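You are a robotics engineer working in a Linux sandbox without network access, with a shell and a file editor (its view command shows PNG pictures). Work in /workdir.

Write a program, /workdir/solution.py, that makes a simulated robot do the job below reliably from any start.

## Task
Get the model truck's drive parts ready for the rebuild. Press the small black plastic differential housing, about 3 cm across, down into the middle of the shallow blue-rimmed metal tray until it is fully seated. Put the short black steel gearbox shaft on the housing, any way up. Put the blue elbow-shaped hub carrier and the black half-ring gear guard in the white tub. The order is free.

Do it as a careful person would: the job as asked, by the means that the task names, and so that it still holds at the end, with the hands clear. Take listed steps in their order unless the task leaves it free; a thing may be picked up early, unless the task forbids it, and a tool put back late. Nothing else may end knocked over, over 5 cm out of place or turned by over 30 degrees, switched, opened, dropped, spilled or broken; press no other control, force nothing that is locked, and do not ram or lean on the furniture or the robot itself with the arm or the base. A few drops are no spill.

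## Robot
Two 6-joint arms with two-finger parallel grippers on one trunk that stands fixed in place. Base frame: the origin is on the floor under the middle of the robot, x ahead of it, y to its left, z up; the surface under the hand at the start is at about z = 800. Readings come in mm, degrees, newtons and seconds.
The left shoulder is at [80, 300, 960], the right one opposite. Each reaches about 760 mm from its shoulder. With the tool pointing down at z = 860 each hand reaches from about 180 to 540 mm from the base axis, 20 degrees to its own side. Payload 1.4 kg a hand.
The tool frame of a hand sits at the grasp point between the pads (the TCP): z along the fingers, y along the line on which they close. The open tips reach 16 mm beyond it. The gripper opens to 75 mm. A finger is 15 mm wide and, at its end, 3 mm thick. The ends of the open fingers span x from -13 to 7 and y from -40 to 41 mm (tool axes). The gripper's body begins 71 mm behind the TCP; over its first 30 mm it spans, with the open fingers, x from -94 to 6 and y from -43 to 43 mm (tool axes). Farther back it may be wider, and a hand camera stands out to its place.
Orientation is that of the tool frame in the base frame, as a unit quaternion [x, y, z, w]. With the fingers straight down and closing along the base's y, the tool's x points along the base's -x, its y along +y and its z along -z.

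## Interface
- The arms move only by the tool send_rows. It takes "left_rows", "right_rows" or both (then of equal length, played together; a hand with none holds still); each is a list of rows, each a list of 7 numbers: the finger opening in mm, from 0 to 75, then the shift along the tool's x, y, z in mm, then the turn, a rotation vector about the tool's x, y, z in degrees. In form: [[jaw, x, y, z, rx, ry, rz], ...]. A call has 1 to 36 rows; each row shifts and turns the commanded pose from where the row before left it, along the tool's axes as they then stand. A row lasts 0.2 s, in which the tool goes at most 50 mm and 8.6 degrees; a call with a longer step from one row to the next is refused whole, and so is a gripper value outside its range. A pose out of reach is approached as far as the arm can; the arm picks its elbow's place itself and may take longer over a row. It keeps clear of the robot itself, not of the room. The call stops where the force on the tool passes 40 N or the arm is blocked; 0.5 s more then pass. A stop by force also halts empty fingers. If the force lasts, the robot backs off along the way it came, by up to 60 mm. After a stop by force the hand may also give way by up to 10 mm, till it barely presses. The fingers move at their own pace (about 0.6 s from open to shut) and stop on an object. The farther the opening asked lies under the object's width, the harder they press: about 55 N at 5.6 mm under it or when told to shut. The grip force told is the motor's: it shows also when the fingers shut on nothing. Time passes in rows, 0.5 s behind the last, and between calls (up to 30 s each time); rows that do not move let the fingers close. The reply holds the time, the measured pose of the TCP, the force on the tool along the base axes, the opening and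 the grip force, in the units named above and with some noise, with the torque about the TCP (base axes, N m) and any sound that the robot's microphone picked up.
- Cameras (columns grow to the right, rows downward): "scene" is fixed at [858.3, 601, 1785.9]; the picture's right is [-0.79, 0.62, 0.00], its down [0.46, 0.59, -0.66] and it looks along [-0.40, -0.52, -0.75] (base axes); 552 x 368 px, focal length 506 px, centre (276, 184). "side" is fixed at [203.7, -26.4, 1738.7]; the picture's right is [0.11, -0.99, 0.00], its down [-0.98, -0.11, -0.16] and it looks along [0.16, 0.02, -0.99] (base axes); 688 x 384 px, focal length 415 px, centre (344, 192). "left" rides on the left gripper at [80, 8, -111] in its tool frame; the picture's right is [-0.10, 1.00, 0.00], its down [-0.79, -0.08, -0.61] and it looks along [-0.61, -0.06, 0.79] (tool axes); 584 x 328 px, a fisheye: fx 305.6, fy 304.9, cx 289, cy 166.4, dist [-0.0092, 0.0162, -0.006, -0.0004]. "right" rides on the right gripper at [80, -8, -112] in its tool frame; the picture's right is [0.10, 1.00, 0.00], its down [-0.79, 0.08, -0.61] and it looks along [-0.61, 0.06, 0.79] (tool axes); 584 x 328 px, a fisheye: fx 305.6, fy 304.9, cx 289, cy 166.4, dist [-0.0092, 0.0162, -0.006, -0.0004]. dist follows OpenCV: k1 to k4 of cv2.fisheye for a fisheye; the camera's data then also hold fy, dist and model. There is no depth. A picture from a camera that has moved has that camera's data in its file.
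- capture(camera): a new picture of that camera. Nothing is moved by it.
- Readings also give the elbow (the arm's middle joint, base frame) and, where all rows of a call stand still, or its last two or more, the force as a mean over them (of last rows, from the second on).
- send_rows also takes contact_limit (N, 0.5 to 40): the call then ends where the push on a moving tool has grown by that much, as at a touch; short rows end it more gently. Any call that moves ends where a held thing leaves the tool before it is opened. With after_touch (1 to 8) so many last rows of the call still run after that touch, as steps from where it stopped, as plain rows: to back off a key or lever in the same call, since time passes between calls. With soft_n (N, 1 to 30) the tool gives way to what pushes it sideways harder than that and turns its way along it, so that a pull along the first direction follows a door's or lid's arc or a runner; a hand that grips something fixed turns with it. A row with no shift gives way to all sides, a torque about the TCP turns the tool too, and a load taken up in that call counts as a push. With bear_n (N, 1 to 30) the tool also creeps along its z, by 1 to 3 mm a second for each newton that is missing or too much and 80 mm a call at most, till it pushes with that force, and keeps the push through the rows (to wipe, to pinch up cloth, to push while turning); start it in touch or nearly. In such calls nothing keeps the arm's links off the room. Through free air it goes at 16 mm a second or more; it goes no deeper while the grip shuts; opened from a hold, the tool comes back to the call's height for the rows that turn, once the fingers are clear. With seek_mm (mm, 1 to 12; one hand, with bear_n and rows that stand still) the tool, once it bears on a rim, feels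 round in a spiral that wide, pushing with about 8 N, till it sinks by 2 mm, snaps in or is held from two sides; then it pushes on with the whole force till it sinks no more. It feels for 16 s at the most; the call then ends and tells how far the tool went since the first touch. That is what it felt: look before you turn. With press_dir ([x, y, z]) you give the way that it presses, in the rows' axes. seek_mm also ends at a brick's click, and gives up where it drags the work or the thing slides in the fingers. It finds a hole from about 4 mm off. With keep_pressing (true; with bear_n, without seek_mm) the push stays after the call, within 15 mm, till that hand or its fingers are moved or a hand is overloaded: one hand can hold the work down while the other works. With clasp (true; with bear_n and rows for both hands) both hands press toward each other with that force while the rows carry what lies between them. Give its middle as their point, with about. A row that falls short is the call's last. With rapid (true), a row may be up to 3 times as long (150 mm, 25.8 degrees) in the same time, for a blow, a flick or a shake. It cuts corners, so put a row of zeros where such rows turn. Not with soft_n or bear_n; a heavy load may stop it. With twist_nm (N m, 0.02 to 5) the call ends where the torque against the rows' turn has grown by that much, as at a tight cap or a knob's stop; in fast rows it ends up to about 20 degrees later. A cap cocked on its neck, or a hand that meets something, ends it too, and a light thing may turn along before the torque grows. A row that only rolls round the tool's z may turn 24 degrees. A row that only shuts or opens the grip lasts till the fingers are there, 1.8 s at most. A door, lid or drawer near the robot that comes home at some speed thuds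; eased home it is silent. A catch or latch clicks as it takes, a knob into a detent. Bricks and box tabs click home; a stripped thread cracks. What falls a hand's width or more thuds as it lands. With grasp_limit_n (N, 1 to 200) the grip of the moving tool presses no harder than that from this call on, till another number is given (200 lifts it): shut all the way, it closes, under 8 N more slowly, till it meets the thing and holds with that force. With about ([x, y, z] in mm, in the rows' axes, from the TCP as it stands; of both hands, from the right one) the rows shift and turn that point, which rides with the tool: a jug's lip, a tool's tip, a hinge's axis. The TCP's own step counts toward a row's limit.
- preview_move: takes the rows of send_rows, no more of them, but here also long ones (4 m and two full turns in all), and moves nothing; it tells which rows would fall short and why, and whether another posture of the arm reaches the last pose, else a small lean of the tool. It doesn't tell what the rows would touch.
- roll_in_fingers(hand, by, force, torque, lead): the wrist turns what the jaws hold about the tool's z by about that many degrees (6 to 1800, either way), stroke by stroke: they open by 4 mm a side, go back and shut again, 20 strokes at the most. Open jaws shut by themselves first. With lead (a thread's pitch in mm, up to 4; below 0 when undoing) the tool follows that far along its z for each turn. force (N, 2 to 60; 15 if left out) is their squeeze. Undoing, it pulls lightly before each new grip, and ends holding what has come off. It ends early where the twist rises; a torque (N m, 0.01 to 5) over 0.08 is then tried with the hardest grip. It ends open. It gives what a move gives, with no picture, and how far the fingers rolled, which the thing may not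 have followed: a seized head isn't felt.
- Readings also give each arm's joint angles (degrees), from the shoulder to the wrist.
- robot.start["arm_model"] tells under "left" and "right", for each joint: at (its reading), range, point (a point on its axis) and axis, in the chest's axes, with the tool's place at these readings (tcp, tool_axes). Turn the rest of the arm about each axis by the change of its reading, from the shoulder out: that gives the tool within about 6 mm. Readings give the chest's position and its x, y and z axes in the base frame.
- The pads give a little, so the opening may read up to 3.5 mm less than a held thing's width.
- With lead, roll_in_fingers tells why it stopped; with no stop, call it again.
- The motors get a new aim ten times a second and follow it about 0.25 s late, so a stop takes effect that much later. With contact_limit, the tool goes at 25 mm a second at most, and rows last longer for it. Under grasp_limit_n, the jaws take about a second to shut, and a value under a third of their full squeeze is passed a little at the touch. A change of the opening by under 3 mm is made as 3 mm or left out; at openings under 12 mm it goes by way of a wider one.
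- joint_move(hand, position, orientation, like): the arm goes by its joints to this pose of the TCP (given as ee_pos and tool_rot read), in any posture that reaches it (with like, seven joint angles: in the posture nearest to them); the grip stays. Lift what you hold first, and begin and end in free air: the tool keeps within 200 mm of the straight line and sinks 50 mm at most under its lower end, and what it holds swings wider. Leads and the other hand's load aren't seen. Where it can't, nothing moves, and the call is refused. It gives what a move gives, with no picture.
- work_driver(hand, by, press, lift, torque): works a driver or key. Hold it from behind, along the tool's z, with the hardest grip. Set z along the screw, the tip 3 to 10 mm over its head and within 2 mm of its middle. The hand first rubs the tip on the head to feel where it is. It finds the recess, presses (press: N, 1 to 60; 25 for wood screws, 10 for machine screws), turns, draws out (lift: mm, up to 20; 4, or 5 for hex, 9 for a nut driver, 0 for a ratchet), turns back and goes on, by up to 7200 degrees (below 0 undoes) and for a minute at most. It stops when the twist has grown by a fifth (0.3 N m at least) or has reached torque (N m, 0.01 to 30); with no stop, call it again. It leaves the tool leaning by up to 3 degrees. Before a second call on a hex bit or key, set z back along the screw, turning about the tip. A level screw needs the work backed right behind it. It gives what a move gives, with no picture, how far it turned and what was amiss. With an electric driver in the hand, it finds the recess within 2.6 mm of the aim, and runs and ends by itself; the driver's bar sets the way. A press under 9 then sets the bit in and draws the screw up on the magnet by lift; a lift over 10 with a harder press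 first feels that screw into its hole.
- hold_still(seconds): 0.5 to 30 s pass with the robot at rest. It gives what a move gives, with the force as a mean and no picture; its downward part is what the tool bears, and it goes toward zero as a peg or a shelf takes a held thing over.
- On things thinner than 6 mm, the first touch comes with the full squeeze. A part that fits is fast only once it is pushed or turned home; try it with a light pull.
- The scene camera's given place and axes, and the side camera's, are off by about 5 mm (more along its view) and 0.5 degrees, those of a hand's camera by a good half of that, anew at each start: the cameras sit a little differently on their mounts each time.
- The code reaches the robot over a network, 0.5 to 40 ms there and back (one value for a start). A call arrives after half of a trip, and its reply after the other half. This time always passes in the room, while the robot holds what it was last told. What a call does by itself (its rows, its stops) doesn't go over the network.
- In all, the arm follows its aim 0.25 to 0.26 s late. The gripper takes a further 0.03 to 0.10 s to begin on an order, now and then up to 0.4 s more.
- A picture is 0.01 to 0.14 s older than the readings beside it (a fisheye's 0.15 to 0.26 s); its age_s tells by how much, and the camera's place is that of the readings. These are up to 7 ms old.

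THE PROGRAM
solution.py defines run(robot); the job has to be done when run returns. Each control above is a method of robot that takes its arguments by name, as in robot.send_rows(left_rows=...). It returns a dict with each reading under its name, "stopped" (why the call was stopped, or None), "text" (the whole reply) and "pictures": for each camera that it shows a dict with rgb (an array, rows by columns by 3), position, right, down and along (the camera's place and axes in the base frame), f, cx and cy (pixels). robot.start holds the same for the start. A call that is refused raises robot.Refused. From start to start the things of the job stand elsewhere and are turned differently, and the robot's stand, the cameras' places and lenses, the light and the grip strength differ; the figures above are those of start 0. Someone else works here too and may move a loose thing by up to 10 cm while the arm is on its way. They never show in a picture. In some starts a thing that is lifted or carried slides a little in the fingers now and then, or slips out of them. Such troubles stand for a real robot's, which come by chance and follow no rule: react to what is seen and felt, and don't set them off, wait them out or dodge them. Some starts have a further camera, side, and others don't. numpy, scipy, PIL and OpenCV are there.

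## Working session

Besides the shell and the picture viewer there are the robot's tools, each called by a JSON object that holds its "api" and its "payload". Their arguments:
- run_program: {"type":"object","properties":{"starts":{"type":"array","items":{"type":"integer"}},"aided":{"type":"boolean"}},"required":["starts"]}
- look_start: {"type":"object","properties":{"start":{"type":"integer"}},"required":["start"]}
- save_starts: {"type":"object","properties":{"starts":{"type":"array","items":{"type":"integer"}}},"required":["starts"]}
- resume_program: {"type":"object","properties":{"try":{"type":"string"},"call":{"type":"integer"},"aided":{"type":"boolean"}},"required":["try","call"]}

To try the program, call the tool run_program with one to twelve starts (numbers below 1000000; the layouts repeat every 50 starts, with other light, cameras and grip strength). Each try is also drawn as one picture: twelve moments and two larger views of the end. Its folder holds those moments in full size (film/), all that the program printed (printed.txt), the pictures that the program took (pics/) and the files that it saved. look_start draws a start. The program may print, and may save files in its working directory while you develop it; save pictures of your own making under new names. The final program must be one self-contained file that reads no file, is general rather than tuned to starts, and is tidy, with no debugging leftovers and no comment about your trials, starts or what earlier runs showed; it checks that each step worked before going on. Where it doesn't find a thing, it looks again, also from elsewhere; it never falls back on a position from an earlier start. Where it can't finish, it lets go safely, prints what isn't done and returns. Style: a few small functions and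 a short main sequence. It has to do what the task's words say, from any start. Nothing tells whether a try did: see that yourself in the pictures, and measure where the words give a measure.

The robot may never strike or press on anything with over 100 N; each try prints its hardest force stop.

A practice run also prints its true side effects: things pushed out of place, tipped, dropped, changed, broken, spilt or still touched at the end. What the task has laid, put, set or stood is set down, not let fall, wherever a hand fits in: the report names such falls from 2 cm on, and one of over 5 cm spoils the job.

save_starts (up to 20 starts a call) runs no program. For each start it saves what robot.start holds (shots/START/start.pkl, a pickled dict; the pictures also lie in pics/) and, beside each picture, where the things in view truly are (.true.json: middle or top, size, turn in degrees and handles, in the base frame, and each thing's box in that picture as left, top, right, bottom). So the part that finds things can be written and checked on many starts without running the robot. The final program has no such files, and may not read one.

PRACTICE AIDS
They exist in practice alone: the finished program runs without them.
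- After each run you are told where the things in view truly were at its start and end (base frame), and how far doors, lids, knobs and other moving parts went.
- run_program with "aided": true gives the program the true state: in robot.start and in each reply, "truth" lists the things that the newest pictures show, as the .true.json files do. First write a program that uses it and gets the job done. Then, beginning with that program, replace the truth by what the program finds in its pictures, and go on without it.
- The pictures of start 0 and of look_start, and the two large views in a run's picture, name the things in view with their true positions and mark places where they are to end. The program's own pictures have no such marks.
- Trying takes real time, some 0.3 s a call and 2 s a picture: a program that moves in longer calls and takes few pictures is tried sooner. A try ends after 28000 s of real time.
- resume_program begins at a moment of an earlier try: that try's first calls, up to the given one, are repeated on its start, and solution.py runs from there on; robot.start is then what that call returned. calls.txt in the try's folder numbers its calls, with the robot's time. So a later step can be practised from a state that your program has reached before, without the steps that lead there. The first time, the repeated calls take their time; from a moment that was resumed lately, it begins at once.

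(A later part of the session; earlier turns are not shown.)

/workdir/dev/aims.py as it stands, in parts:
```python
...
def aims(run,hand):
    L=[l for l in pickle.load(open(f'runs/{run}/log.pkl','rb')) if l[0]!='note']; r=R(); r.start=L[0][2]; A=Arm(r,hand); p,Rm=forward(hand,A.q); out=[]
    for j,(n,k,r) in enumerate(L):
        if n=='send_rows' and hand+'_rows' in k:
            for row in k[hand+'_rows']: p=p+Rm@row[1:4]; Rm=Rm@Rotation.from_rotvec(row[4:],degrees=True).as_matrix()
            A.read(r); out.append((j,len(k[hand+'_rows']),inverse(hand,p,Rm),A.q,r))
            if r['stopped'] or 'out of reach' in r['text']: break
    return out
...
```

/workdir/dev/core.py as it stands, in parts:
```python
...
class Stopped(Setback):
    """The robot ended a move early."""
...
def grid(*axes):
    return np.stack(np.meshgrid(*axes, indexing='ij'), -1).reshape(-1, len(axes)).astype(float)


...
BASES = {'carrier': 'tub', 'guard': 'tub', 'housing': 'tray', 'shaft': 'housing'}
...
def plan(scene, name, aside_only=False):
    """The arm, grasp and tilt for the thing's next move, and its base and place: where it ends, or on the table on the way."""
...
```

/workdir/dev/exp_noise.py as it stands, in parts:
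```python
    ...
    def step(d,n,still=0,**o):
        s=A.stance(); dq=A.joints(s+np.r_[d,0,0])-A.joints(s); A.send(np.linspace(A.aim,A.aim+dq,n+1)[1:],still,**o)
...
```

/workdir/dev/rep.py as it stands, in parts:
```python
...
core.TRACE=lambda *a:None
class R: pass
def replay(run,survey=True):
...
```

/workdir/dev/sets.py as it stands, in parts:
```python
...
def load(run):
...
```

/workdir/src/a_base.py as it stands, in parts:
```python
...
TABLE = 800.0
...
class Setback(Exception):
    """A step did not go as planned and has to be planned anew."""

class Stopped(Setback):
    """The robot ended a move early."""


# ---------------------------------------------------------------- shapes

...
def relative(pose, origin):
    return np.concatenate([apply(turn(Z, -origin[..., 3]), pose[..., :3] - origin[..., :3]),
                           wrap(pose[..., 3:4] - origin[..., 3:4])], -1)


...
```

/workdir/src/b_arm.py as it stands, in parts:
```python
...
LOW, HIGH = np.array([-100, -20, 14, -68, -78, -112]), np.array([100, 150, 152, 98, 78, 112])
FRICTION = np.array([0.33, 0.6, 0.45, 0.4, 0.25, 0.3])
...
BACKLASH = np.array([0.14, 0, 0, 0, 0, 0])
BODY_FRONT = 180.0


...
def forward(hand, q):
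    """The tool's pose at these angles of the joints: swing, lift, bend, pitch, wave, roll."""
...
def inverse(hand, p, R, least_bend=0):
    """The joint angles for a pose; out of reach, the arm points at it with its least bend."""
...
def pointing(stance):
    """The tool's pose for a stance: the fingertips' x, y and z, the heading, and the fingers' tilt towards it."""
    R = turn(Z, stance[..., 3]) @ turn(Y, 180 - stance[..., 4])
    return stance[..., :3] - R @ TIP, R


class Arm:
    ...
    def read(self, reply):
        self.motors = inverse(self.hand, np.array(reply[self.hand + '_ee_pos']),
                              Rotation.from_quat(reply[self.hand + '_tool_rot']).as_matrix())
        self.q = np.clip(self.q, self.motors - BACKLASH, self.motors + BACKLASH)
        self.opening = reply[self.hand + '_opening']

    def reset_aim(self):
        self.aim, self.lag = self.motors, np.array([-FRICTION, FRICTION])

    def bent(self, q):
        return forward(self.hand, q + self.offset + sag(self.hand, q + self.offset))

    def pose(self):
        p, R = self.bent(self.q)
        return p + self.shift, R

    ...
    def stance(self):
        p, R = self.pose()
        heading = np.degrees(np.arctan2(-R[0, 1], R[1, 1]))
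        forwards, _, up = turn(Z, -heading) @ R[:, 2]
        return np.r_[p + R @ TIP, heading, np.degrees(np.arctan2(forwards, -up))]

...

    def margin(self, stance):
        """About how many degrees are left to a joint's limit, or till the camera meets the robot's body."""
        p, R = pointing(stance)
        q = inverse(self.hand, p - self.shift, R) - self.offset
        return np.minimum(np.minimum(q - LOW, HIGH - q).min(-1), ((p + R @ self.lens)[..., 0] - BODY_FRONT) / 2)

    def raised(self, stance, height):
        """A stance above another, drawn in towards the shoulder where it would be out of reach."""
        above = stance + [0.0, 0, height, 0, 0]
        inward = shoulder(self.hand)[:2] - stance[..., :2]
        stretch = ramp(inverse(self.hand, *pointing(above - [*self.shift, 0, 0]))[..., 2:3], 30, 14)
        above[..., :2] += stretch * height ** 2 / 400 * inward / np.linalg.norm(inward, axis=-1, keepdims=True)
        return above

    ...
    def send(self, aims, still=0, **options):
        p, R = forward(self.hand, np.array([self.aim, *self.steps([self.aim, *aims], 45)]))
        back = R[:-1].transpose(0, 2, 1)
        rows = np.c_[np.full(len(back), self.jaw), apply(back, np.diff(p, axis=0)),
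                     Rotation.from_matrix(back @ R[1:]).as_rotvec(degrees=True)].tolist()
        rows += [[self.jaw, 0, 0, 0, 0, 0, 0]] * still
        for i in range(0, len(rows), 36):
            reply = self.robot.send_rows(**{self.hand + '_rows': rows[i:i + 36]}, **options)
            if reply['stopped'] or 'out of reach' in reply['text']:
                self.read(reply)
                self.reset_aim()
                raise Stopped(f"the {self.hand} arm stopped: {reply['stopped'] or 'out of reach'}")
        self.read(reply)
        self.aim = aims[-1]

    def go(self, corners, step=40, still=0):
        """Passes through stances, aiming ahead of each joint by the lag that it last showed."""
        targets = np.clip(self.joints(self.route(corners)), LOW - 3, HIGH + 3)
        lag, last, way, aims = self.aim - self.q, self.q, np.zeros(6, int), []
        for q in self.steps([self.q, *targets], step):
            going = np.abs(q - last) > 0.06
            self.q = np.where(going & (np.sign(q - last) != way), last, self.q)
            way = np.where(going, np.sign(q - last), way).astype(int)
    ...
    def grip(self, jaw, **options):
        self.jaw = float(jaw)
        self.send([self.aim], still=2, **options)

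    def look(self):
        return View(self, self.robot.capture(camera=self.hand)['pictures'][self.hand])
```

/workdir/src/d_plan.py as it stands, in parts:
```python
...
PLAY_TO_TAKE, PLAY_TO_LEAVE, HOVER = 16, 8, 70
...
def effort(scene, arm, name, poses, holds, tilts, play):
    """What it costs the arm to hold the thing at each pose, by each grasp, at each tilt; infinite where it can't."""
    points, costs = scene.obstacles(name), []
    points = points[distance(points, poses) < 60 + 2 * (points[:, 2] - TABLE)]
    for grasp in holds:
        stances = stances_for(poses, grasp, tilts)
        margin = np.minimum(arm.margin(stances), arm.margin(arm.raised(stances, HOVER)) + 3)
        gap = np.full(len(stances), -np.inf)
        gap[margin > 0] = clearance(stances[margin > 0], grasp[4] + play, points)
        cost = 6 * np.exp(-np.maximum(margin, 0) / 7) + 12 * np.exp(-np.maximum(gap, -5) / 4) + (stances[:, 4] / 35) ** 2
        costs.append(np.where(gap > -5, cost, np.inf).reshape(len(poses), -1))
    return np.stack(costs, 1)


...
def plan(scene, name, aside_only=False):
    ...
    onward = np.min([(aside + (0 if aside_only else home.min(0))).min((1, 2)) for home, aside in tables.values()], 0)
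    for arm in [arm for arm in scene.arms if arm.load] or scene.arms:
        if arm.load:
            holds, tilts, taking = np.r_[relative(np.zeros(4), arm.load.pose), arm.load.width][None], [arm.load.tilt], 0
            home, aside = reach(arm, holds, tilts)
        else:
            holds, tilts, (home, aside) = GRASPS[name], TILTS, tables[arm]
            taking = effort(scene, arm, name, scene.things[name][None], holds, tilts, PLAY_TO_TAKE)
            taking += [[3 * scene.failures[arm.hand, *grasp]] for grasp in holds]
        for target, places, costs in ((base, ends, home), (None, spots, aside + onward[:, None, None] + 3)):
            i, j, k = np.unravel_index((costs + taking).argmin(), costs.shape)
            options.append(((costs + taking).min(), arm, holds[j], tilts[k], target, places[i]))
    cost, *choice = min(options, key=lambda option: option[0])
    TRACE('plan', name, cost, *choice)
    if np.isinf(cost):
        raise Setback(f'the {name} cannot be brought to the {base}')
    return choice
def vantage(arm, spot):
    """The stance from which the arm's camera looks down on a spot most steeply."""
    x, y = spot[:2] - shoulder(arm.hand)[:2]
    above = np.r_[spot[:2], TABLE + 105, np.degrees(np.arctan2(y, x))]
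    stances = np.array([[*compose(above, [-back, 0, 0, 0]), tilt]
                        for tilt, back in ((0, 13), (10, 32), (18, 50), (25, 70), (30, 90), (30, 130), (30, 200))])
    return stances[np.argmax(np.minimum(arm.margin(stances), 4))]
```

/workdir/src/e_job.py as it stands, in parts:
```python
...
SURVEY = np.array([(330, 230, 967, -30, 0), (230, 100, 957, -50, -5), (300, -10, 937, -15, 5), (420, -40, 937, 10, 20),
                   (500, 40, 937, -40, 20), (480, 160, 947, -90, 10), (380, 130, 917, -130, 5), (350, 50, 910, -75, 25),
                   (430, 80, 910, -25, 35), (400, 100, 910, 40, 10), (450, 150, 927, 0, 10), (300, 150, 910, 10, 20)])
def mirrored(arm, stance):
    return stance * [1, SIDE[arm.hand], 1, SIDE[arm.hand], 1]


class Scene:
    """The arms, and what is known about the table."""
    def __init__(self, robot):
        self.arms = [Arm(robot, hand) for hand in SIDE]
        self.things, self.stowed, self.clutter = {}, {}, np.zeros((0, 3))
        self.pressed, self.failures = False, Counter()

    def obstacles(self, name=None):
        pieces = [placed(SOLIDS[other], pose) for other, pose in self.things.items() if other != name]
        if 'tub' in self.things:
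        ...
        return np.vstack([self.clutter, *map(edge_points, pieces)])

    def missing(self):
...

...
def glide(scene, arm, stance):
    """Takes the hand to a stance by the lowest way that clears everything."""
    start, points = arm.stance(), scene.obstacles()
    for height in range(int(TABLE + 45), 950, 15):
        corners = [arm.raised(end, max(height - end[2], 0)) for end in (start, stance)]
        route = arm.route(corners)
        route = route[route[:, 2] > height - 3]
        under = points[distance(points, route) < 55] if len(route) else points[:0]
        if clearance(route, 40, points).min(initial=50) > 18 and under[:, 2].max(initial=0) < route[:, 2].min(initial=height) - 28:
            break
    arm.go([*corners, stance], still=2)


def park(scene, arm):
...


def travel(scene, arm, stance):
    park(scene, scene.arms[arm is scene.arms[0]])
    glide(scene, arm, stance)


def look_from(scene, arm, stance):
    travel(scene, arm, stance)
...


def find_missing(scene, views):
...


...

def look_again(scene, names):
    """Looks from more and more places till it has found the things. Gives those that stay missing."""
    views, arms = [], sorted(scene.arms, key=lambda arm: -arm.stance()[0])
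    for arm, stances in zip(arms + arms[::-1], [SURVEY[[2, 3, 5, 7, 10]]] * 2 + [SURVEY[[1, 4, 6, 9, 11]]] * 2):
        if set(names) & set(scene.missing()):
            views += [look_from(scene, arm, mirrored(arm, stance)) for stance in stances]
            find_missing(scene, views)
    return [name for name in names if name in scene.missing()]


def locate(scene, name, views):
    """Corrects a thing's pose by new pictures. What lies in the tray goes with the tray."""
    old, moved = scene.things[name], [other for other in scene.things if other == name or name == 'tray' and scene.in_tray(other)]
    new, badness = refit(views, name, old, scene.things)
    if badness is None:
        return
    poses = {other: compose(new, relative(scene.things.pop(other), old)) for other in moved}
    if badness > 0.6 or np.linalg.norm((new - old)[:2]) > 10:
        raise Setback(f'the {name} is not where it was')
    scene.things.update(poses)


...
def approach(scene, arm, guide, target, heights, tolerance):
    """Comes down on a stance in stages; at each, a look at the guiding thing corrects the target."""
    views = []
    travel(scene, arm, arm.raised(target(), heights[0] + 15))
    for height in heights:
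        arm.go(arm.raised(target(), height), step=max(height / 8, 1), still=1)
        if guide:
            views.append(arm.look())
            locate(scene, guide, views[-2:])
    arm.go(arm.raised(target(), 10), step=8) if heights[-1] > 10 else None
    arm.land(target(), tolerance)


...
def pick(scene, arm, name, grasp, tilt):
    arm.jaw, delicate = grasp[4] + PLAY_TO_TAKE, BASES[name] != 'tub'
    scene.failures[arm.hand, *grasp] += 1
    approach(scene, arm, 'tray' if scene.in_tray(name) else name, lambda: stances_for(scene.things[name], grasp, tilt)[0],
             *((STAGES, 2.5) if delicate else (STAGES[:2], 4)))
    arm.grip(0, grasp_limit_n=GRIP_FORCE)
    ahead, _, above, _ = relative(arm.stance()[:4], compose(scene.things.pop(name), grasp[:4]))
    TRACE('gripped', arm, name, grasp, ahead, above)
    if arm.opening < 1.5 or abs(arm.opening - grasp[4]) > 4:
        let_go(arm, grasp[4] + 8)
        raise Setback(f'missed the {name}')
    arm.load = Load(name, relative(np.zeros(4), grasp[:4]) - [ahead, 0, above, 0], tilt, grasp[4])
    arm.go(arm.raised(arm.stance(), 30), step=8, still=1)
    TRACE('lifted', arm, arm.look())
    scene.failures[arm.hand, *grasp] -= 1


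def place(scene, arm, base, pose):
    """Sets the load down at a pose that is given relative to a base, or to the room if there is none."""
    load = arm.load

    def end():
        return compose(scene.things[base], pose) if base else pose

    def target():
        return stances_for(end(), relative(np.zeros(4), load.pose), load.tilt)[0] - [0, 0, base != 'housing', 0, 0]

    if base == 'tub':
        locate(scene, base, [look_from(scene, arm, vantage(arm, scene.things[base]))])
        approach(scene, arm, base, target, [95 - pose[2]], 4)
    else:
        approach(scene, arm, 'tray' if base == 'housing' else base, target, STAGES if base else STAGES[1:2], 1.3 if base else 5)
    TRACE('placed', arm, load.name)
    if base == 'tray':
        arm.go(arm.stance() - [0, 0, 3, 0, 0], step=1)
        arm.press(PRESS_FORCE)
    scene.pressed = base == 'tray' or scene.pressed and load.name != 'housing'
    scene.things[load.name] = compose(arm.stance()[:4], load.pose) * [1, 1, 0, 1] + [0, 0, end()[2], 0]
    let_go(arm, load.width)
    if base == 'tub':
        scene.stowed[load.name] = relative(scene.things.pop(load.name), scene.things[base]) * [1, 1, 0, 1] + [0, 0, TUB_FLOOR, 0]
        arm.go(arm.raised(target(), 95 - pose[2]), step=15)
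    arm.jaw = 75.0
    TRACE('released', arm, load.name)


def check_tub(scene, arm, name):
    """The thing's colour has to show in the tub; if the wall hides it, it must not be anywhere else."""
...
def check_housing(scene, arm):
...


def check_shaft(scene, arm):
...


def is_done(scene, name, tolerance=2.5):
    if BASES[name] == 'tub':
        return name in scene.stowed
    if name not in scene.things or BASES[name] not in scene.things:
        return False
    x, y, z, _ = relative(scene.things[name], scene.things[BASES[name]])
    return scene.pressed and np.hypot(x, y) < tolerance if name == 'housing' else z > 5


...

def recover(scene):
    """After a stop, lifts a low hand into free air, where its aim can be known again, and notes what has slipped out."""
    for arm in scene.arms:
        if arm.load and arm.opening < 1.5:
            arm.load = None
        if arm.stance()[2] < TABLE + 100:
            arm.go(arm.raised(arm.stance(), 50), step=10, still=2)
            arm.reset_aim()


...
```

View /workdir/v/a.png

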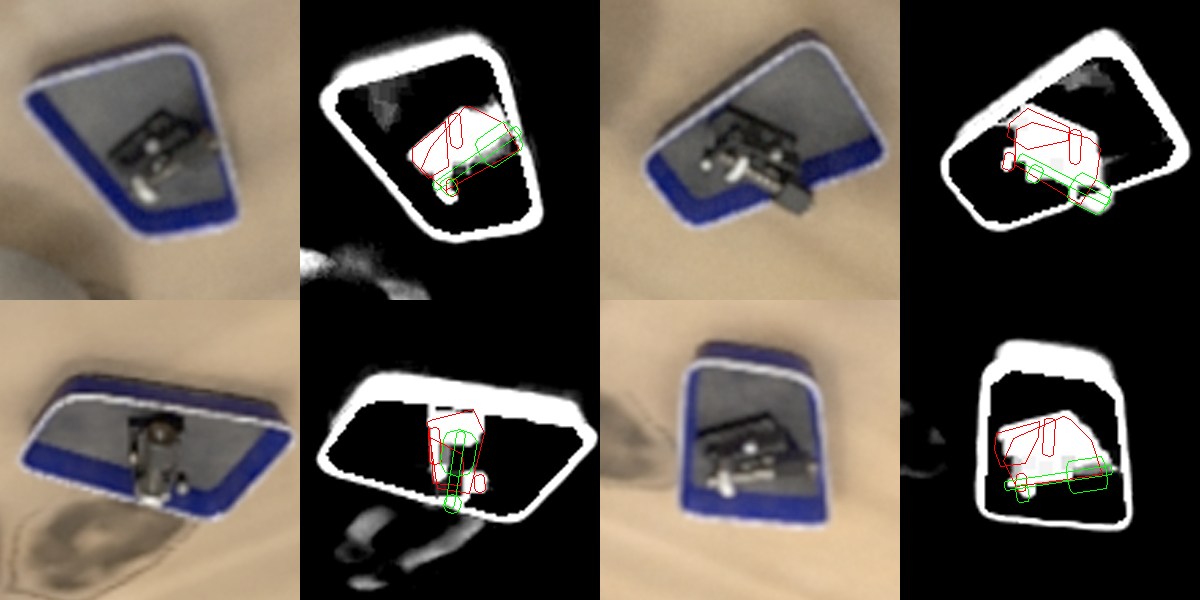

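```bash
cd /workdir; python - <<'E'
p='src/b_arm.py'; s=open(p).read()
s=s.replace("BODY_FRONT = 180.0\n","BODY_FRONT, BODY_TOP, SHUT = 205.0, 850.0, 1.0\n")
old=s[s.index("    def margin("):s.index("    def raised(")]
s=s.replace(old,'''    def margin(self, stance, opening=75):
        """About how many degrees are left to a joint's limit, or till a finger or the camera meets the robot's body."""
        p, R = pointing(stance)
        q = inverse(self.hand, p - self.shift, R) - self.offset
        p, R = forward(self.hand, q)
        corners = np.r_[grid([5, -12], [opening / 2, -opening / 2], [10]), grid([105], [-20, 20], [-100])]
        x, _, z = np.moveaxis(p[..., None] + R @ corners.T, -2, 0)
        return np.minimum(np.minimum(q - LOW, HIGH - q).min(-1), np.maximum(x - BODY_FRONT, z - BODY_TOP).min(-1) / 2)

''')
old=s[s.index("            if reply['stopped'] or 'out of reach'"):s.index("    def go(")]
s=s.replace(old,'''            if reply['stopped'] or 'out of reach' in reply['text']:
                self.read(reply)
                self.reset_aim()
                raise Stopped(f"the {self.hand} arm stopped: {reply['stopped'] or 'out of reach'}")
        self.read(reply)
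        self.aim = aims[-1]
        if self.load and self.opening < SHUT:
            raise Stopped(f'the {self.load.name} slipped out of the fingers')

''')
open(p,'w').write(s)
p='src/d_plan.py'; s=open(p).read()
s=s.replace("margin = np.minimum(arm.margin(stances), arm.margin(arm.raised(stances, HOVER)) + 3)","margin = np.minimum(arm.margin(stances, grasp[4] + play), arm.margin(arm.raised(stances, HOVER)) + 3)")
s=s.replace("taking += [[3 * scene.failures","taking += [[4 * scene.failures")
open(p,'w').write(s)
p='src/e_job.py'; s=open(p).read()
s=s.replace('''    travel(scene, arm, stance)
    return arm.look()
''','''    travel(scene, arm, stance)
    if not arm.load and arm.jaw < 75:
        arm.grip(75)
    return arm.look()
''')
s=s.replace("    arm.jaw = 75.0\n","")
old=s[s.index("def look_again("):s.index("def locate(")]
s=s.replace(old,'''def look_again(scene, names):
    """Looks around the busy hand, then from more and more places, till it has found the things. Gives those that stay missing."""
    views, arms = [], sorted(scene.arms, key=lambda arm: arm.stance()[2])
    rounds = [(arm, [vantage(arm, arms[0].stance())]) for arm in arms]
    rounds += [(arm, mirrored(arm, SURVEY[first::2])) for first in (1, 0) for arm in arms[::1 - 2 * first]]
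    for arm, stances in rounds:
        if set(names) & set(scene.missing()):
            views += [look_from(scene, arm, stance) for stance in stances]
            if len(views) > 1:
                find_missing(scene, views)
    return [name for name in names if name in scene.missing()]


''')
s=s.replace("""    arm.go(arm.raised(target(), 10), step=8) if heights[-1] > 10 else None
""","""    if heights[-1] > 10:
        arm.go(arm.raised(target(), 10), step=8)
""")
s=s.replace("if arm.opening < 1.5 or abs","if arm.opening < SHUT or abs").replace("if arm.load and arm.opening < 1.5:","if arm.load and arm.opening < SHUT:")
s=s.replace('''def recover(scene):
    """After a stop, lifts a low hand into free air, where its aim can be known again, and notes what has slipped out."""
    for arm in scene.arms:
        if arm.load and arm.opening < SHUT:
            arm.load = None
''','''def recover(scene):
    """After a stop, notes what has slipped out, and lifts a low hand into free air, where its aim can be known again."""
    for arm in scene.arms:
        if arm.load:
            arm.grip(0)
''') if 0 else s
open(p,'w').write(s)
E
grep -n "def recover" -A12 src/e_job.py; grep -rh -i "left the\|slipp\|leaves" runs/*/printed.txt runs/*/trace.txt | head -3
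```

```text
250:def recover(scene):
251-    """After a stop, lifts a low hand into free air, where its aim can be known again, and notes what has slipped out."""
252-    for arm in scene.arms:
253-        if arm.load and arm.opening < SHUT:
254-            arm.load = None
255-        if arm.stance()[2] < TABLE + 100:
256-            arm.go(arm.raised(arm.stance(), 50), step=10, still=2)
257-            arm.reset_aim()
258-
259-
260-def attempt(scene, step, *details):
261-    try:
262-        step(scene, *details)
```

```bash
cd /workdir; python - <<'E'
p='src/a_base.py'; s=open(p).read()
s=s.replace('''class Stopped(Setback):
    """The robot ended a move early."""


''','')
open(p,'w').write(s)
p='src/b_arm.py'; s=open(p).read()
old=s[s.index("        for i in range(0, len(rows), 36):"):s.index("    def go(")]
s=s.replace(old,'''        for i in range(0, len(rows), 36):
            reply = self.robot.send_rows(**{self.hand + '_rows': rows[i:i + 36]}, **options)
            stop = reply['stopped'] or 'out of reach' in reply['text'] and 'out of reach'
            if stop:
                break
        self.read(reply)
        self.aim = aims[-1]
        if stop:
            self.reset_aim()
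            self.shaken = True
        if self.load and self.opening < SHUT:
            self.load, stop = None, f'the {self.load.name} has slipped out'
        if stop:
            raise Setback(f'{self.hand} arm: {stop}')

''')
s=s.replace('''    def reset_aim(self):
        self.aim, self.lag = self.motors, np.array([-FRICTION, FRICTION])
''','''    def reset_aim(self):
        self.aim, self.lag, self.shaken = self.motors, np.array([-FRICTION, FRICTION]), False

    def recover(self):
        """After a stop, lifts a low hand into free air, where its aim can be known again."""
        if self.shaken:
            self.go(self.raised(self.stance(), np.clip(TABLE + 90 - self.stance()[2], 0, 50)), step=10, still=3)
            self.reset_aim()
''')
open(p,'w').write(s)
p='src/e_job.py'; s=open(p).read()
s=s.replace('''    start, points = arm.stance(), scene.obstacles()
''','''    arm.recover()
    start, points = arm.stance(), scene.obstacles()
''')
s=s[:s.index("def is_done(")]+'''def is_done(scene, name, tolerance=5):
    if BASES[name] == 'tub':
        return name in scene.stowed
    if name not in scene.things or BASES[name] not in scene.things:
        return False
    x, y, z, _ = relative(scene.things[name], scene.things[BASES[name]])
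    return scene.pressed and np.hypot(x, y) < tolerance if name == 'housing' else z > 5


def advance(scene, name):
    """Brings the thing one move nearer to its place, and checks how it has come to lie."""
    for arm in scene.arms:
        arm.recover()
    lost = look_again(scene, (name, BASES[name]))
    if lost:
        raise Setback('cannot see the ' + ' or the '.join(lost))
    arm, grasp, tilt, base, pose = plan(scene, name)
    if not arm.load:
        pick(scene, arm, name, grasp, tilt)
    place(scene, arm, base, pose)
    if base == 'tub':
        check_tub(scene, arm, name)
    elif base == 'tray':
        check_housing(scene, arm)
    elif base == 'housing':
        check_shaft(scene, arm)


def put_aside(scene):
    for arm in scene.arms:
        if arm.load:
            place(scene, arm, None, plan(scene, arm.load.name, aside_only=True)[-1])


def withdraw(scene):
    for arm in scene.arms:
        park(scene, arm)


def attempt(scene, step, *details):
    try:
        step(scene, *details)
        return True
    except (Setback, scene.refusal) as setback:
        print(setback)


def insist(scene, step):
    return any(attempt(scene, step) for _ in range(3))


def run(robot):
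    scene = Scene(robot)
    if insist(scene, survey):
        for name in ('guard', 'carrier', 'housing', 'shaft'):
            for tolerance in (3, 3, 3, 4, 4, 5, 5):
                if not is_done(scene, name, tolerance) and (name != 'shaft' or is_done(scene, 'housing')):
                    attempt(scene, advance, name)
            insist(scene, put_aside)
    insist(scene, withdraw)
    for name in BASES:
        print(f'The {name} is', 'in its place.' if is_done(scene, name) else 'NOT in its place.')
'''
s=s.replace("self.pressed, self.failures = False, Counter()","self.pressed, self.failures, self.refusal = False, Counter(), robot.Refused")
open(p,'w').write(s)
E
sed -i 's/^class R: pass/class R: Refused=KeyError/' dev/rep.py
echo "import sys; sys.path.insert(0,'/workdir/dev'); from wrap import run" > solution.py; python -c "import solution"; python dev/t_plan.py '[0,28,30]'
```

```text
 0 |gu l20 c6 r27 c2 z2 g19 w4|ca r34 c6 z14 g10 w31|ho l20 c4|sh l0 c15 l20 c11 10s
28 |gu l45 c14 r27 c2 z2 g18 w4|ca r20 c6 z20 g11 w31|ho l34 c4|sh r0 c17 r34 c13 9s
30 |gu l45 c15 r45 c8 z8 g7 w4|ca r45 c12 z27 g10 w31|ho l45 c8|sh l45 c18 4s
```

{"api": "run_program", "payload": {"starts": [2,3,4,6,7,8,9,10], "aided": true}}

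```text
start 2: the program ran to its end; ended at 398 s after 170 calls; force stops 0; side effects: none; picture: runs/030_start2/film.png
truly, at the start (base frame, mm): differential housing middle [356.0, 207.0, 806.0], turned 151.0 degrees; blue parts tray top [489.0, 49.0, 802.0], turned 144.0 degrees; gearbox shaft middle [249.0, -86.0, 805.0], turned 48.0 degrees; blue hub carrier middle [219.0, 28.0, 808.0], turned 137.0 degrees; screw tub middle [492.0, -93.0, 834.0], turned 52.0 degrees; gear guard middle [567.0, 177.0, 810.0], turned 97.0 degrees; 8 mm socket screw middle [515.0, 324.0, 804.0], turned -90.0 degrees; swollen battery pack middle [525.0, -300.0, 815.0], turned -85.0 degrees; wire offcut middle [530.0, 265.0, 804.0], turned -90.0 degrees; front right wheel hub middle [517.0, 409.0, 854.0], turned to 0.0 degrees (shut 0.0, open 360.0); outer pack socket middle [576.0, 308.0, 806.0], turned -16.0 degrees; wire offcut middle [570.0, 246.0, 804.0], turned -90.0 degrees; black battery lead middle [593.0, 386.0, 852.0]; red battery lead middle [599.0, 384.0, 853.0]; slanted shim middle [625.0, 360.0, 804.0], turned -108.0 degrees; wide wedge shim middle [631.0, 343.0, 804.0], turned -90.0 degrees
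truly, at the end (base frame, mm): differential housing middle [490.0, 50.0, 808.0], turned -98.0 degrees; blue parts tray top [489.0, 49.0, 802.0], turned 144.0 degrees; gearbox shaft middle [484.0, 47.0, 820.0], turned 105.0 degrees; blue hub carrier middle [219.0, 28.0, 808.0], turned 137.0 degrees; screw tub middle [475.0, -166.0, 834.0], turned 52.0 degrees; gear guard middle [455.0, -158.0, 814.0], turned 105.0 degrees; front right wheel hub middle [517.0, 409.0, 854.0], turned to 0.0 degrees (shut 0.0, open 360.0); 8 mm socket screw middle [515.0, 324.0, 804.0], turned -90.0 degrees; swollen battery pack middle [525.0, -300.0, 815.0], turned -85.0 degrees; wire offcut middle [530.0, 265.0, 804.0], turned -90.0 degrees; black battery lead middle [593.0, 386.0, 852.0]; red battery lead middle [599.0, 384.0, 853.0]; outer pack socket middle [576.0, 308.0, 806.0], turned -16.0 degrees; wire offcut middle [570.0, 246.0, 804.0], turned -90.0 degrees; slanted shim middle [625.0, 360.0, 804.0], turned -108.0 degrees; wide wedge shim middle [631.0, 343.0, 804.0], turned -90.0 degrees
truly, parts that move: front right wheel hub turns from 0 (shut) to 360 (open) degrees: 0 at the start, 0 to 0 on the way, 0 at the end; steering wheel turns from -35 (shut) to 35 (open) degrees: -0 at the start, -0 to -0 on the way, -0 at the end; transmitter power switch slides from 0 (shut) to 8 (open) mm: 0 at the start, 0 to 0 on the way, 0 at the end; throttle trigger slides from 0 (shut) to 12 (open) mm: -0 at the start, -0 to -0 on the way, -0 at the end

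start 3: the program ran to its end; ended at 466 s after 226 calls; force stops 0; side effects: blue hub carrier was let fall 2 cm into its place; picture: runs/030_start3/film.png
truly, at the start (base frame, mm): differential housing middle [378.0, 99.0, 806.0], turned -85.0 degrees; blue parts tray top [586.0, 137.0, 802.0], turned 67.0 degrees; gearbox shaft middle [340.0, -143.0, 805.0], turned -96.0 degrees; blue hub carrier middle [290.0, 78.0, 808.0], turned -68.0 degrees; screw tub middle [594.0, -110.0, 834.0], turned -180.0 degrees; gear guard middle [608.0, 40.0, 810.0], turned 155.0 degrees; swollen battery pack middle [575.0, -300.0, 815.0], turned -85.0 degrees; wire offcut middle [580.0, 265.0, 804.0], turned -90.0 degrees; front right wheel hub middle [567.0, 409.0, 854.0], turned to 0.0 degrees (shut 0.0, open 360.0); outer pack socket middle [626.0, 308.0, 806.0], turned -16.0 degrees; wire offcut middle [620.0, 246.0, 804.0], turned -90.0 degrees; black battery lead middle [643.0, 386.0, 852.0]; blue parts tray middle [583.0, 136.0, 806.0], turned 87.0 degrees; red battery lead middle [649.0, 384.0, 853.0]; wire offcut middle [562.0, 511.0, 804.0], turned -90.0 degrees; slanted shim middle [675.0, 360.0, 804.0], turned -108.0 degrees
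truly, at the end (base frame, mm): differential housing middle [586.0, 138.0, 808.0], turned -146.0 degrees; blue parts tray top [587.0, 138.0, 802.0], turned 67.0 degrees; gearbox shaft middle [581.0, 139.0, 819.0], turned 51.0 degrees; blue hub carrier middle [586.0, -130.0, 813.0], turned -39.0 degrees; screw tub middle [594.0, -110.0, 834.0], turned -180.0 degrees; gear guard middle [603.0, -97.0, 813.0], turned 140.0 degrees; front right wheel hub middle [567.0, 409.0, 854.0], turned to 0.0 degrees (shut 0.0, open 360.0); 8 mm socket screw middle [565.0, 324.0, 804.0], turned -90.0 degrees; swollen battery pack middle [575.0, -300.0, 815.0], turned -85.0 degrees; wire offcut middle [580.0, 265.0, 804.0], turned -90.0 degrees; black battery lead middle [643.0, 386.0, 852.0]; red battery lead middle [649.0, 384.0, 853.0]; black power lead middle [644.0, 484.0, 873.0]; red power lead middle [649.0, 477.0, 877.0]; outer pack socket middle [626.0, 308.0, 806.0], turned -16.0 degrees; outer battery door middle [616.0, 557.0, 818.0], turned to 90.0 degrees (shut 0.0, open 90.0)
truly, parts that move: front right wheel hub turns from 0 (shut) to 360 (open) degrees: 0 at the start, 0 to 0 on the way, 0 at the end; steering wheel turns from -35 (shut) to 35 (open) degrees: -0 at the start, -0 to -0 on the way, -0 at the end; outer battery door turns from 0 (shut) to 90 (open) degrees: 90 at the start, 90 to 90 on the way, 90 at the end; transmitter power switch slides from 0 (shut) to 8 (open) mm: 0 at the start, 0 to 0 on the way, 0 at the end; throttle trigger slides from 0 (shut) to 12 (open) mm: -0 at the start, -0 to -0 on the way, -0 at the end

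start 4: the program ran to its end; ended at 354 s after 176 calls; force stops 0; side effects: none; picture: runs/030_start4/film.png
truly, at the start (base frame, mm): differential housing middle [410.0, -48.0, 806.0], turned -29.0 degrees; blue parts tray top [614.0, 39.0, 802.0], turned -108.0 degrees; gearbox shaft middle [470.0, -63.0, 805.0], turned -160.0 degrees; blue hub carrier middle [352.0, -23.0, 808.0], turned 61.0 degrees; screw tub middle [530.0, -150.0, 834.0], turned -90.0 degrees; gear guard middle [515.0, 123.0, 810.0], turned 93.0 degrees; swollen battery pack middle [575.0, -300.0, 815.0], turned -85.0 degrees; front right wheel hub middle [567.0, 409.0, 854.0], turned to 0.0 degrees (shut 0.0, open 360.0); wire offcut middle [580.0, 265.0, 804.0], turned -90.0 degrees; outer pack socket middle [626.0, 308.0, 806.0], turned -16.0 degrees; wire offcut middle [620.0, 246.0, 804.0], turned -90.0 degrees; black battery lead middle [643.0, 386.0, 852.0]; red battery lead middle [649.0, 384.0, 853.0]; wire offcut middle [562.0, 511.0, 804.0], turned -90.0 degrees; slanted shim middle [675.0, 360.0, 804.0], turned -108.0 degrees; wide wedge shim middle [681.0, 343.0, 804.0], turned -90.0 degrees
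truly, at the end (base frame, mm): differential housing middle [616.0, 38.0, 808.0], turned 39.0 degrees; blue parts tray top [615.0, 38.0, 802.0], turned -109.0 degrees; gearbox shaft middle [613.0, 38.0, 817.0], turned -125.0 degrees; blue hub carrier middle [514.0, -162.0, 812.0], turned -50.0 degrees; screw tub middle [530.0, -150.0, 834.0], turned -90.0 degrees; gear guard middle [547.0, -140.0, 813.0], turned 105.0 degrees; front right wheel hub middle [567.0, 409.0, 854.0], turned to 0.0 degrees (shut 0.0, open 360.0); swollen battery pack middle [575.0, -300.0, 815.0], turned -85.0 degrees; wire offcut middle [580.0, 265.0, 804.0], turned -90.0 degrees; black battery lead middle [643.0, 386.0, 852.0]; red battery lead middle [649.0, 384.0, 853.0]; black power lead middle [644.0, 484.0, 873.0]; outer pack socket middle [626.0, 308.0, 806.0], turned -16.0 degrees; red power lead middle [649.0, 477.0, 877.0]; front outer door latch middle [642.0, 497.0, 869.0], turned to 0.0 degrees (shut 0.0, open 90.0); wire offcut middle [620.0, 246.0, 804.0], turned -90.0 degrees
truly, parts that move: front right wheel hub turns from 0 (shut) to 360 (open) degrees: 0 at the start, 0 to 0 on the way, 0 at the end; steering wheel turns from -35 (shut) to 35 (open) degrees: -0 at the start, -0 to -0 on the way, -0 at the end; front outer door latch turns from 0 (shut) to 90 (open) degrees: 0 at the start, 0 to 0 on the way, 0 at the end; outer battery door turns from 0 (shut) to 90 (open) degrees: 90 at the start, 90 to 90 on the way, 90 at the end; transmitter power switch slides from 0 (shut) to 8 (open) mm: 0 at the start, 0 to 0 on the way, 0 at the end; throttle trigger slides from 0 (shut) to 12 (open) mm: -0 at the start, -0 to -0 on the way, -0 at the end

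start 6: the program ran to its end; ended at 446 s after 218 calls; force stops 0; side effects: none; picture: runs/030_start6/film.png
truly, at the start (base frame, mm): differential housing middle [448.0, 55.0, 806.0], turned -152.0 degrees; blue parts tray top [590.0, 63.0, 802.0], turned -157.0 degrees; gearbox shaft middle [372.0, -107.0, 805.0], turned 164.0 degrees; blue hub carrier middle [400.0, -39.0, 808.0], turned 12.0 degrees; screw tub middle [578.0, -78.0, 834.0], turned -98.0 degrees; gear guard middle [600.0, 175.0, 810.0], turned -147.0 degrees; swollen battery pack middle [575.0, -250.0, 815.0], turned -85.0 degrees; wire offcut middle [580.0, 315.0, 804.0], turned -90.0 degrees; wire offcut middle [620.0, 296.0, 804.0], turned -90.0 degrees; front right wheel hub middle [567.0, 459.0, 854.0], turned to 0.0 degrees (shut 0.0, open 360.0); outer pack socket middle [626.0, 358.0, 806.0], turned -16.0 degrees; black battery lead middle [643.0, 436.0, 852.0]; red battery lead middle [649.0, 434.0, 853.0]; slanted shim middle [675.0, 410.0, 804.0], turned -108.0 degrees; wide wedge shim middle [681.0, 393.0, 804.0], turned -90.0 degrees; open tin of tip tinner middle [695.0, -265.0, 805.0], turned -90.0 degrees
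truly, at the end (base frame, mm): differential housing middle [592.0, 63.0, 808.0], turned -179.0 degrees; blue parts tray top [590.0, 63.0, 802.0], turned -157.0 degrees; gearbox shaft middle [587.0, 67.0, 819.0], turned 23.0 degrees; blue hub carrier middle [599.0, -89.0, 816.0], turned -101.0 degrees; screw tub middle [578.0, -78.0, 834.0], turned -98.0 degrees; gear guard middle [566.0, -63.0, 813.0], turned 117.0 degrees; front right wheel hub middle [567.0, 459.0, 854.0], turned to 0.0 degrees (shut 0.0, open 360.0); wire offcut middle [580.0, 315.0, 804.0], turned -90.0 degrees; swollen battery pack middle [575.0, -250.0, 815.0], turned -85.0 degrees; outer pack socket middle [626.0, 358.0, 806.0], turned -16.0 degrees; black battery lead middle [643.0, 436.0, 852.0]; wire offcut middle [620.0, 296.0, 804.0], turned -90.0 degrees; red battery lead middle [649.0, 434.0, 853.0]; black power lead middle [644.0, 534.0, 873.0]; red power lead middle [649.0, 527.0, 877.0]; red power lead middle [657.0, 556.0, 884.0]
truly, parts that move: front right wheel hub turns from 0 (shut) to 360 (open) degrees: 0 at the start, 0 to 0 on the way, 0 at the end; steering wheel turns from -35 (shut) to 35 (open) degrees: -0 at the start, -0 to -0 on the way, -0 at the end; transmitter power switch slides from 0 (shut) to 8 (open) mm: 0 at the start, 0 to 0 on the way, 0 at the end; throttle trigger slides from 0 (shut) to 12 (open) mm: -0 at the start, -0 to -0 on the way, -0 at the end; outer battery door turns from 0 (shut) to 90 (open) degrees: 90 at the start, 90 to 90 on the way, 90 at the end

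start 7: the program ran to its end; ended at 427 s after 211 calls; force stops 0; side effects: none; picture: runs/030_start7/film.png
truly, at the start (base frame, mm): differential housing middle [399.0, 143.0, 806.0], turned 97.0 degrees; blue parts tray top [519.0, 3.0, 802.0], turned -60.0 degrees; gearbox shaft middle [417.0, -89.0, 805.0], turned -129.0 degrees; blue hub carrier middle [406.0, -188.0, 808.0], turned -36.0 degrees; screw tub middle [543.0, -185.0, 834.0], turned -47.0 degrees; gear guard middle [615.0, 19.0, 810.0], turned -134.0 degrees; front right wheel hub middle [567.0, 359.0, 854.0], turned to 0.0 degrees (shut 0.0, open 360.0); 8 mm socket screw middle [565.0, 274.0, 804.0], turned -90.0 degrees; swollen battery pack middle [575.0, -350.0, 815.0], turned -85.0 degrees; wire offcut middle [580.0, 215.0, 804.0], turned -90.0 degrees; outer pack socket middle [626.0, 258.0, 806.0], turned -16.0 degrees; black battery lead middle [643.0, 336.0, 852.0]; red battery lead middle [649.0, 334.0, 853.0]; wire offcut middle [620.0, 196.0, 804.0], turned -90.0 degrees; black power lead middle [644.0, 434.0, 873.0]; red power lead middle [649.0, 427.0, 877.0]
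truly, at the end (base frame, mm): differential housing middle [520.0, 1.0, 808.0], turned 70.0 degrees; blue parts tray top [519.0, 3.0, 802.0], turned -60.0 degrees; gearbox shaft middle [523.0, 3.0, 819.0], turned -91.0 degrees; blue hub carrier middle [558.0, -178.0, 812.0], turned 1.0 degrees; screw tub middle [543.0, -185.0, 834.0], turned -47.0 degrees; gear guard middle [523.0, -173.0, 813.0], turned 106.0 degrees; front right wheel hub middle [567.0, 359.0, 854.0], turned to 0.0 degrees (shut 0.0, open 360.0); swollen battery pack middle [575.0, -350.0, 815.0], turned -85.0 degrees; 8 mm socket screw middle [565.0, 274.0, 804.0], turned -90.0 degrees; black power lead middle [644.0, 434.0, 873.0]; red power lead middle [649.0, 427.0, 877.0]; black battery lead middle [643.0, 336.0, 852.0]; wire offcut middle [580.0, 215.0, 804.0], turned -90.0 degrees; outer battery door middle [616.0, 507.0, 818.0], turned to 90.0 degrees (shut 0.0, open 90.0); red battery lead middle [649.0, 334.0, 853.0]; black power lead middle [653.0, 466.0, 876.0]
truly, parts that move: front right wheel hub turns from 0 (shut) to 360 (open) degrees: 0 at the start, 0 to 0 on the way, 0 at the end; steering wheel turns from -35 (shut) to 35 (open) degrees: -0 at the start, -0 to -0 on the way, -0 at the end; outer battery door turns from 0 (shut) to 90 (open) degrees: 90 at the start, 90 to 90 on the way, 90 at the end; transmitter power switch slides from 0 (shut) to 8 (open) mm: 0 at the start, 0 to 0 on the way, 0 at the end; throttle trigger slides from 0 (shut) to 12 (open) mm: -0 at the start, -0 to -0 on the way, -0 at the end

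start 8: the program ran to its end; ended at 439 s after 218 calls; force stops 0; side effects: none; picture: runs/030_start8/film.png
truly, at the start (base frame, mm): differential housing middle [386.0, -59.0, 806.0], turned 5.0 degrees; blue parts tray top [585.0, 5.0, 802.0], turned 64.0 degrees; gearbox shaft middle [462.0, -2.0, 805.0], turned 61.0 degrees; blue hub carrier middle [330.0, -97.0, 808.0], turned 67.0 degrees; screw tub middle [498.0, -156.0, 834.0], turned 160.0 degrees; gear guard middle [483.0, 116.0, 810.0], turned 26.0 degrees; front right wheel hub middle [517.0, 359.0, 854.0], turned to 0.0 degrees (shut 0.0, open 360.0); 8 mm socket screw middle [515.0, 274.0, 804.0], turned -90.0 degrees; swollen battery pack middle [525.0, -350.0, 815.0], turned -85.0 degrees; wire offcut middle [530.0, 215.0, 804.0], turned -90.0 degrees; outer pack socket middle [576.0, 258.0, 806.0], turned -16.0 degrees; black battery lead middle [593.0, 336.0, 852.0]; red battery lead middle [599.0, 334.0, 853.0]; wire offcut middle [512.0, 461.0, 804.0], turned -90.0 degrees; wire offcut middle [570.0, 196.0, 804.0], turned -90.0 degrees; black power lead middle [594.0, 434.0, 873.0]
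truly, at the end (base frame, mm): differential housing middle [583.0, 8.0, 808.0], turned 15.0 degrees; blue parts tray top [584.0, 6.0, 802.0], turned 64.0 degrees; gearbox shaft middle [580.0, 9.0, 817.0], turned -144.0 degrees; blue hub carrier middle [495.0, -139.0, 820.0], turned -8.0 degrees; screw tub middle [498.0, -156.0, 834.0], turned 160.0 degrees; gear guard middle [517.0, -170.0, 813.0], turned -67.0 degrees; front right wheel hub middle [517.0, 359.0, 854.0], turned to 0.0 degrees (shut 0.0, open 360.0); swollen battery pack middle [525.0, -350.0, 815.0], turned -85.0 degrees; red power lead middle [599.0, 427.0, 877.0]; black battery lead middle [593.0, 336.0, 852.0]; outer battery door middle [566.0, 507.0, 818.0], turned to 90.0 degrees (shut 0.0, open 90.0); red battery lead middle [599.0, 334.0, 853.0]; red power lead middle [607.0, 456.0, 884.0]; black power lead middle [603.0, 466.0, 876.0]; blue motor lead middle [596.0, 497.0, 877.0]; wire offcut middle [530.0, 215.0, 804.0], turned -90.0 degrees
truly, parts that move: front right wheel hub turns from 0 (shut) to 360 (open) degrees: 0 at the start, 0 to 0 on the way, 0 at the end; steering wheel turns from -35 (shut) to 35 (open) degrees: -0 at the start, -0 to -0 on the way, -0 at the end; transmitter power switch slides from 0 (shut) to 8 (open) mm: 0 at the start, 0 to 0 on the way, 0 at the end; outer battery door turns from 0 (shut) to 90 (open) degrees: 90 at the start, 90 to 90 on the way, 90 at the end; throttle trigger slides from 0 (shut) to 12 (open) mm: -0 at the start, -0 to -0 on the way, -0 at the end; front outer door latch turns from 0 (shut) to 90 (open) degrees: 0 at the start, 0 to 0 on the way, 0 at the end

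start 9: the program ran to its end; ended at 716 s after 337 calls; force stops 0; side effects: diff housing on the floor; picture: runs/030_start9/film.png
truly, at the start (base frame, mm): differential housing middle [409.0, 58.0, 806.0], turned 49.0 degrees; blue parts tray top [624.0, 33.0, 802.0], turned 58.0 degrees; gearbox shaft middle [421.0, -85.0, 805.0], turned -177.0 degrees; blue hub carrier middle [286.0, -82.0, 808.0], turned -21.0 degrees; screw tub middle [521.0, -105.0, 834.0], turned -91.0 degrees; gear guard middle [517.0, 50.0, 810.0], turned -84.0 degrees; 8 mm socket screw middle [565.0, 324.0, 804.0], turned -90.0 degrees; swollen battery pack middle [575.0, -300.0, 815.0], turned -85.0 degrees; front right wheel hub middle [567.0, 409.0, 854.0], turned to 0.0 degrees (shut 0.0, open 360.0); wire offcut middle [580.0, 265.0, 804.0], turned -90.0 degrees; outer pack socket middle [626.0, 308.0, 806.0], turned -16.0 degrees; wire offcut middle [620.0, 246.0, 804.0], turned -90.0 degrees; black battery lead middle [643.0, 386.0, 852.0]; red battery lead middle [649.0, 384.0, 853.0]; slanted shim middle [675.0, 360.0, 804.0], turned -108.0 degrees; wide wedge shim middle [681.0, 343.0, 804.0], turned -90.0 degrees
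truly, at the end (base frame, mm): differential housing middle [-891.0, 468.0, 6.0], turned 157.0 degrees; blue parts tray top [628.0, 31.0, 802.0], turned 56.0 degrees; gearbox shaft middle [421.0, -85.0, 805.0], turned -177.0 degrees; blue hub carrier middle [511.0, -108.0, 812.0], turned -31.0 degrees; screw tub middle [521.0, -105.0, 834.0], turned -91.0 degrees; gear guard middle [534.0, -87.0, 813.0], turned -85.0 degrees; front right wheel hub middle [567.0, 409.0, 854.0], turned to 0.0 degrees (shut 0.0, open 360.0); swollen battery pack middle [575.0, -300.0, 815.0], turned -85.0 degrees; wire offcut middle [562.0, 511.0, 804.0], turned -90.0 degrees; wire offcut middle [580.0, 265.0, 804.0], turned -90.0 degrees; 12 mm socket screw middle [562.0, 567.0, 804.0], turned -90.0 degrees; black battery lead middle [643.0, 386.0, 852.0]; red battery lead middle [649.0, 384.0, 853.0]; black power lead middle [644.0, 484.0, 873.0]; outer pack socket middle [626.0, 308.0, 806.0], turned -16.0 degrees; bullet connector middle [602.0, 575.0, 859.0], turned -90.0 degrees
truly, parts that move: front right wheel hub turns from 0 (shut) to 360 (open) degrees: 0 at the start, 0 to 0 on the way, 0 at the end; steering wheel turns from -35 (shut) to 35 (open) degrees: -0 at the start, -0 to -0 on the way, -0 at the end; transmitter power switch slides from 0 (shut) to 8 (open) mm: 0 at the start, 0 to 0 on the way, 0 at the end; outer battery door turns from 0 (shut) to 90 (open) degrees: 90 at the start, 90 to 90 on the way, 90 at the end; throttle trigger slides from 0 (shut) to 12 (open) mm: -0 at the start, -0 to -0 on the way, -0 at the end; rear outer door latch turns from 0 (shut) to 90 (open) degrees: 0 at the start, 0 to 0 on the way, 0 at the end; front outer door latch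 turns from 0 (shut) to 90 (open) degrees: 0 at the start, 0 to 0 on the way, 0 at the end

start 10: the program ran to its end; ended at 453 s after 223 calls; force stops 0; side effects: none; picture: runs/030_start10/film.png
truly, at the start (base frame, mm): differential housing middle [421.0, 105.0, 806.0], turned -19.0 degrees; blue parts tray top [520.0, 60.0, 802.0], turned -83.0 degrees; gearbox shaft middle [349.0, -160.0, 805.0], turned 111.0 degrees; blue hub carrier middle [323.0, -37.0, 808.0], turned -106.0 degrees; screw tub middle [585.0, -96.0, 834.0], turned 100.0 degrees; gear guard middle [574.0, 174.0, 810.0], turned -22.0 degrees; 8 mm socket screw middle [565.0, 324.0, 804.0], turned -90.0 degrees; swollen battery pack middle [575.0, -300.0, 815.0], turned -85.0 degrees; wire offcut middle [580.0, 265.0, 804.0], turned -90.0 degrees; front right wheel hub middle [567.0, 409.0, 854.0], turned to 0.0 degrees (shut 0.0, open 360.0); outer pack socket middle [626.0, 308.0, 806.0], turned -16.0 degrees; wire offcut middle [620.0, 246.0, 804.0], turned -90.0 degrees; black battery lead middle [643.0, 386.0, 852.0]; red battery lead middle [649.0, 384.0, 853.0]; blue parts tray middle [523.0, 62.0, 806.0], turned -63.0 degrees; wire offcut middle [562.0, 511.0, 804.0], turned -90.0 degrees
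truly, at the end (base frame, mm): differential housing middle [521.0, 59.0, 808.0], turned 57.0 degrees; blue parts tray top [521.0, 60.0, 802.0], turned -83.0 degrees; gearbox shaft middle [523.0, 61.0, 820.0], turned -103.0 degrees; blue hub carrier middle [572.0, -101.0, 812.0], turned -166.0 degrees; screw tub middle [585.0, -96.0, 834.0], turned 100.0 degrees; gear guard middle [611.0, -90.0, 813.0], turned -45.0 degrees; front right wheel hub middle [567.0, 409.0, 854.0], turned to 0.0 degrees (shut 0.0, open 360.0); 8 mm socket screw middle [565.0, 324.0, 804.0], turned -90.0 degrees; swollen battery pack middle [575.0, -300.0, 815.0], turned -85.0 degrees; wire offcut middle [580.0, 265.0, 804.0], turned -90.0 degrees; black battery lead middle [643.0, 386.0, 852.0]; red battery lead middle [649.0, 384.0, 853.0]; black power lead middle [644.0, 484.0, 873.0]; red power lead middle [649.0, 477.0, 877.0]; front outer door latch middle [642.0, 497.0, 869.0], turned to 0.0 degrees (shut 0.0, open 90.0); outer pack socket middle [626.0, 308.0, 806.0], turned -16.0 degrees
truly, parts that move: front right wheel hub turns from 0 (shut) to 360 (open) degrees: 0 at the start, 0 to 0 on the way, 0 at the end; steering wheel turns from -35 (shut) to 35 (open) degrees: -0 at the start, -0 to -0 on the way, -0 at the end; transmitter power switch slides from 0 (shut) to 8 (open) mm: 0 at the start, 0 to 0 on the way, 0 at the end; throttle trigger slides from 0 (shut) to 12 (open) mm: -0 at the start, -0 to -0 on the way, -0 at the end; front outer door latch turns from 0 (shut) to 90 (open) degrees: 0 at the start, 0 to 0 on the way, 0 at the end; outer battery door turns from 0 (shut) to 90 (open) degrees: 90 at the start, 90 to 90 on the way, 90 at the end
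```

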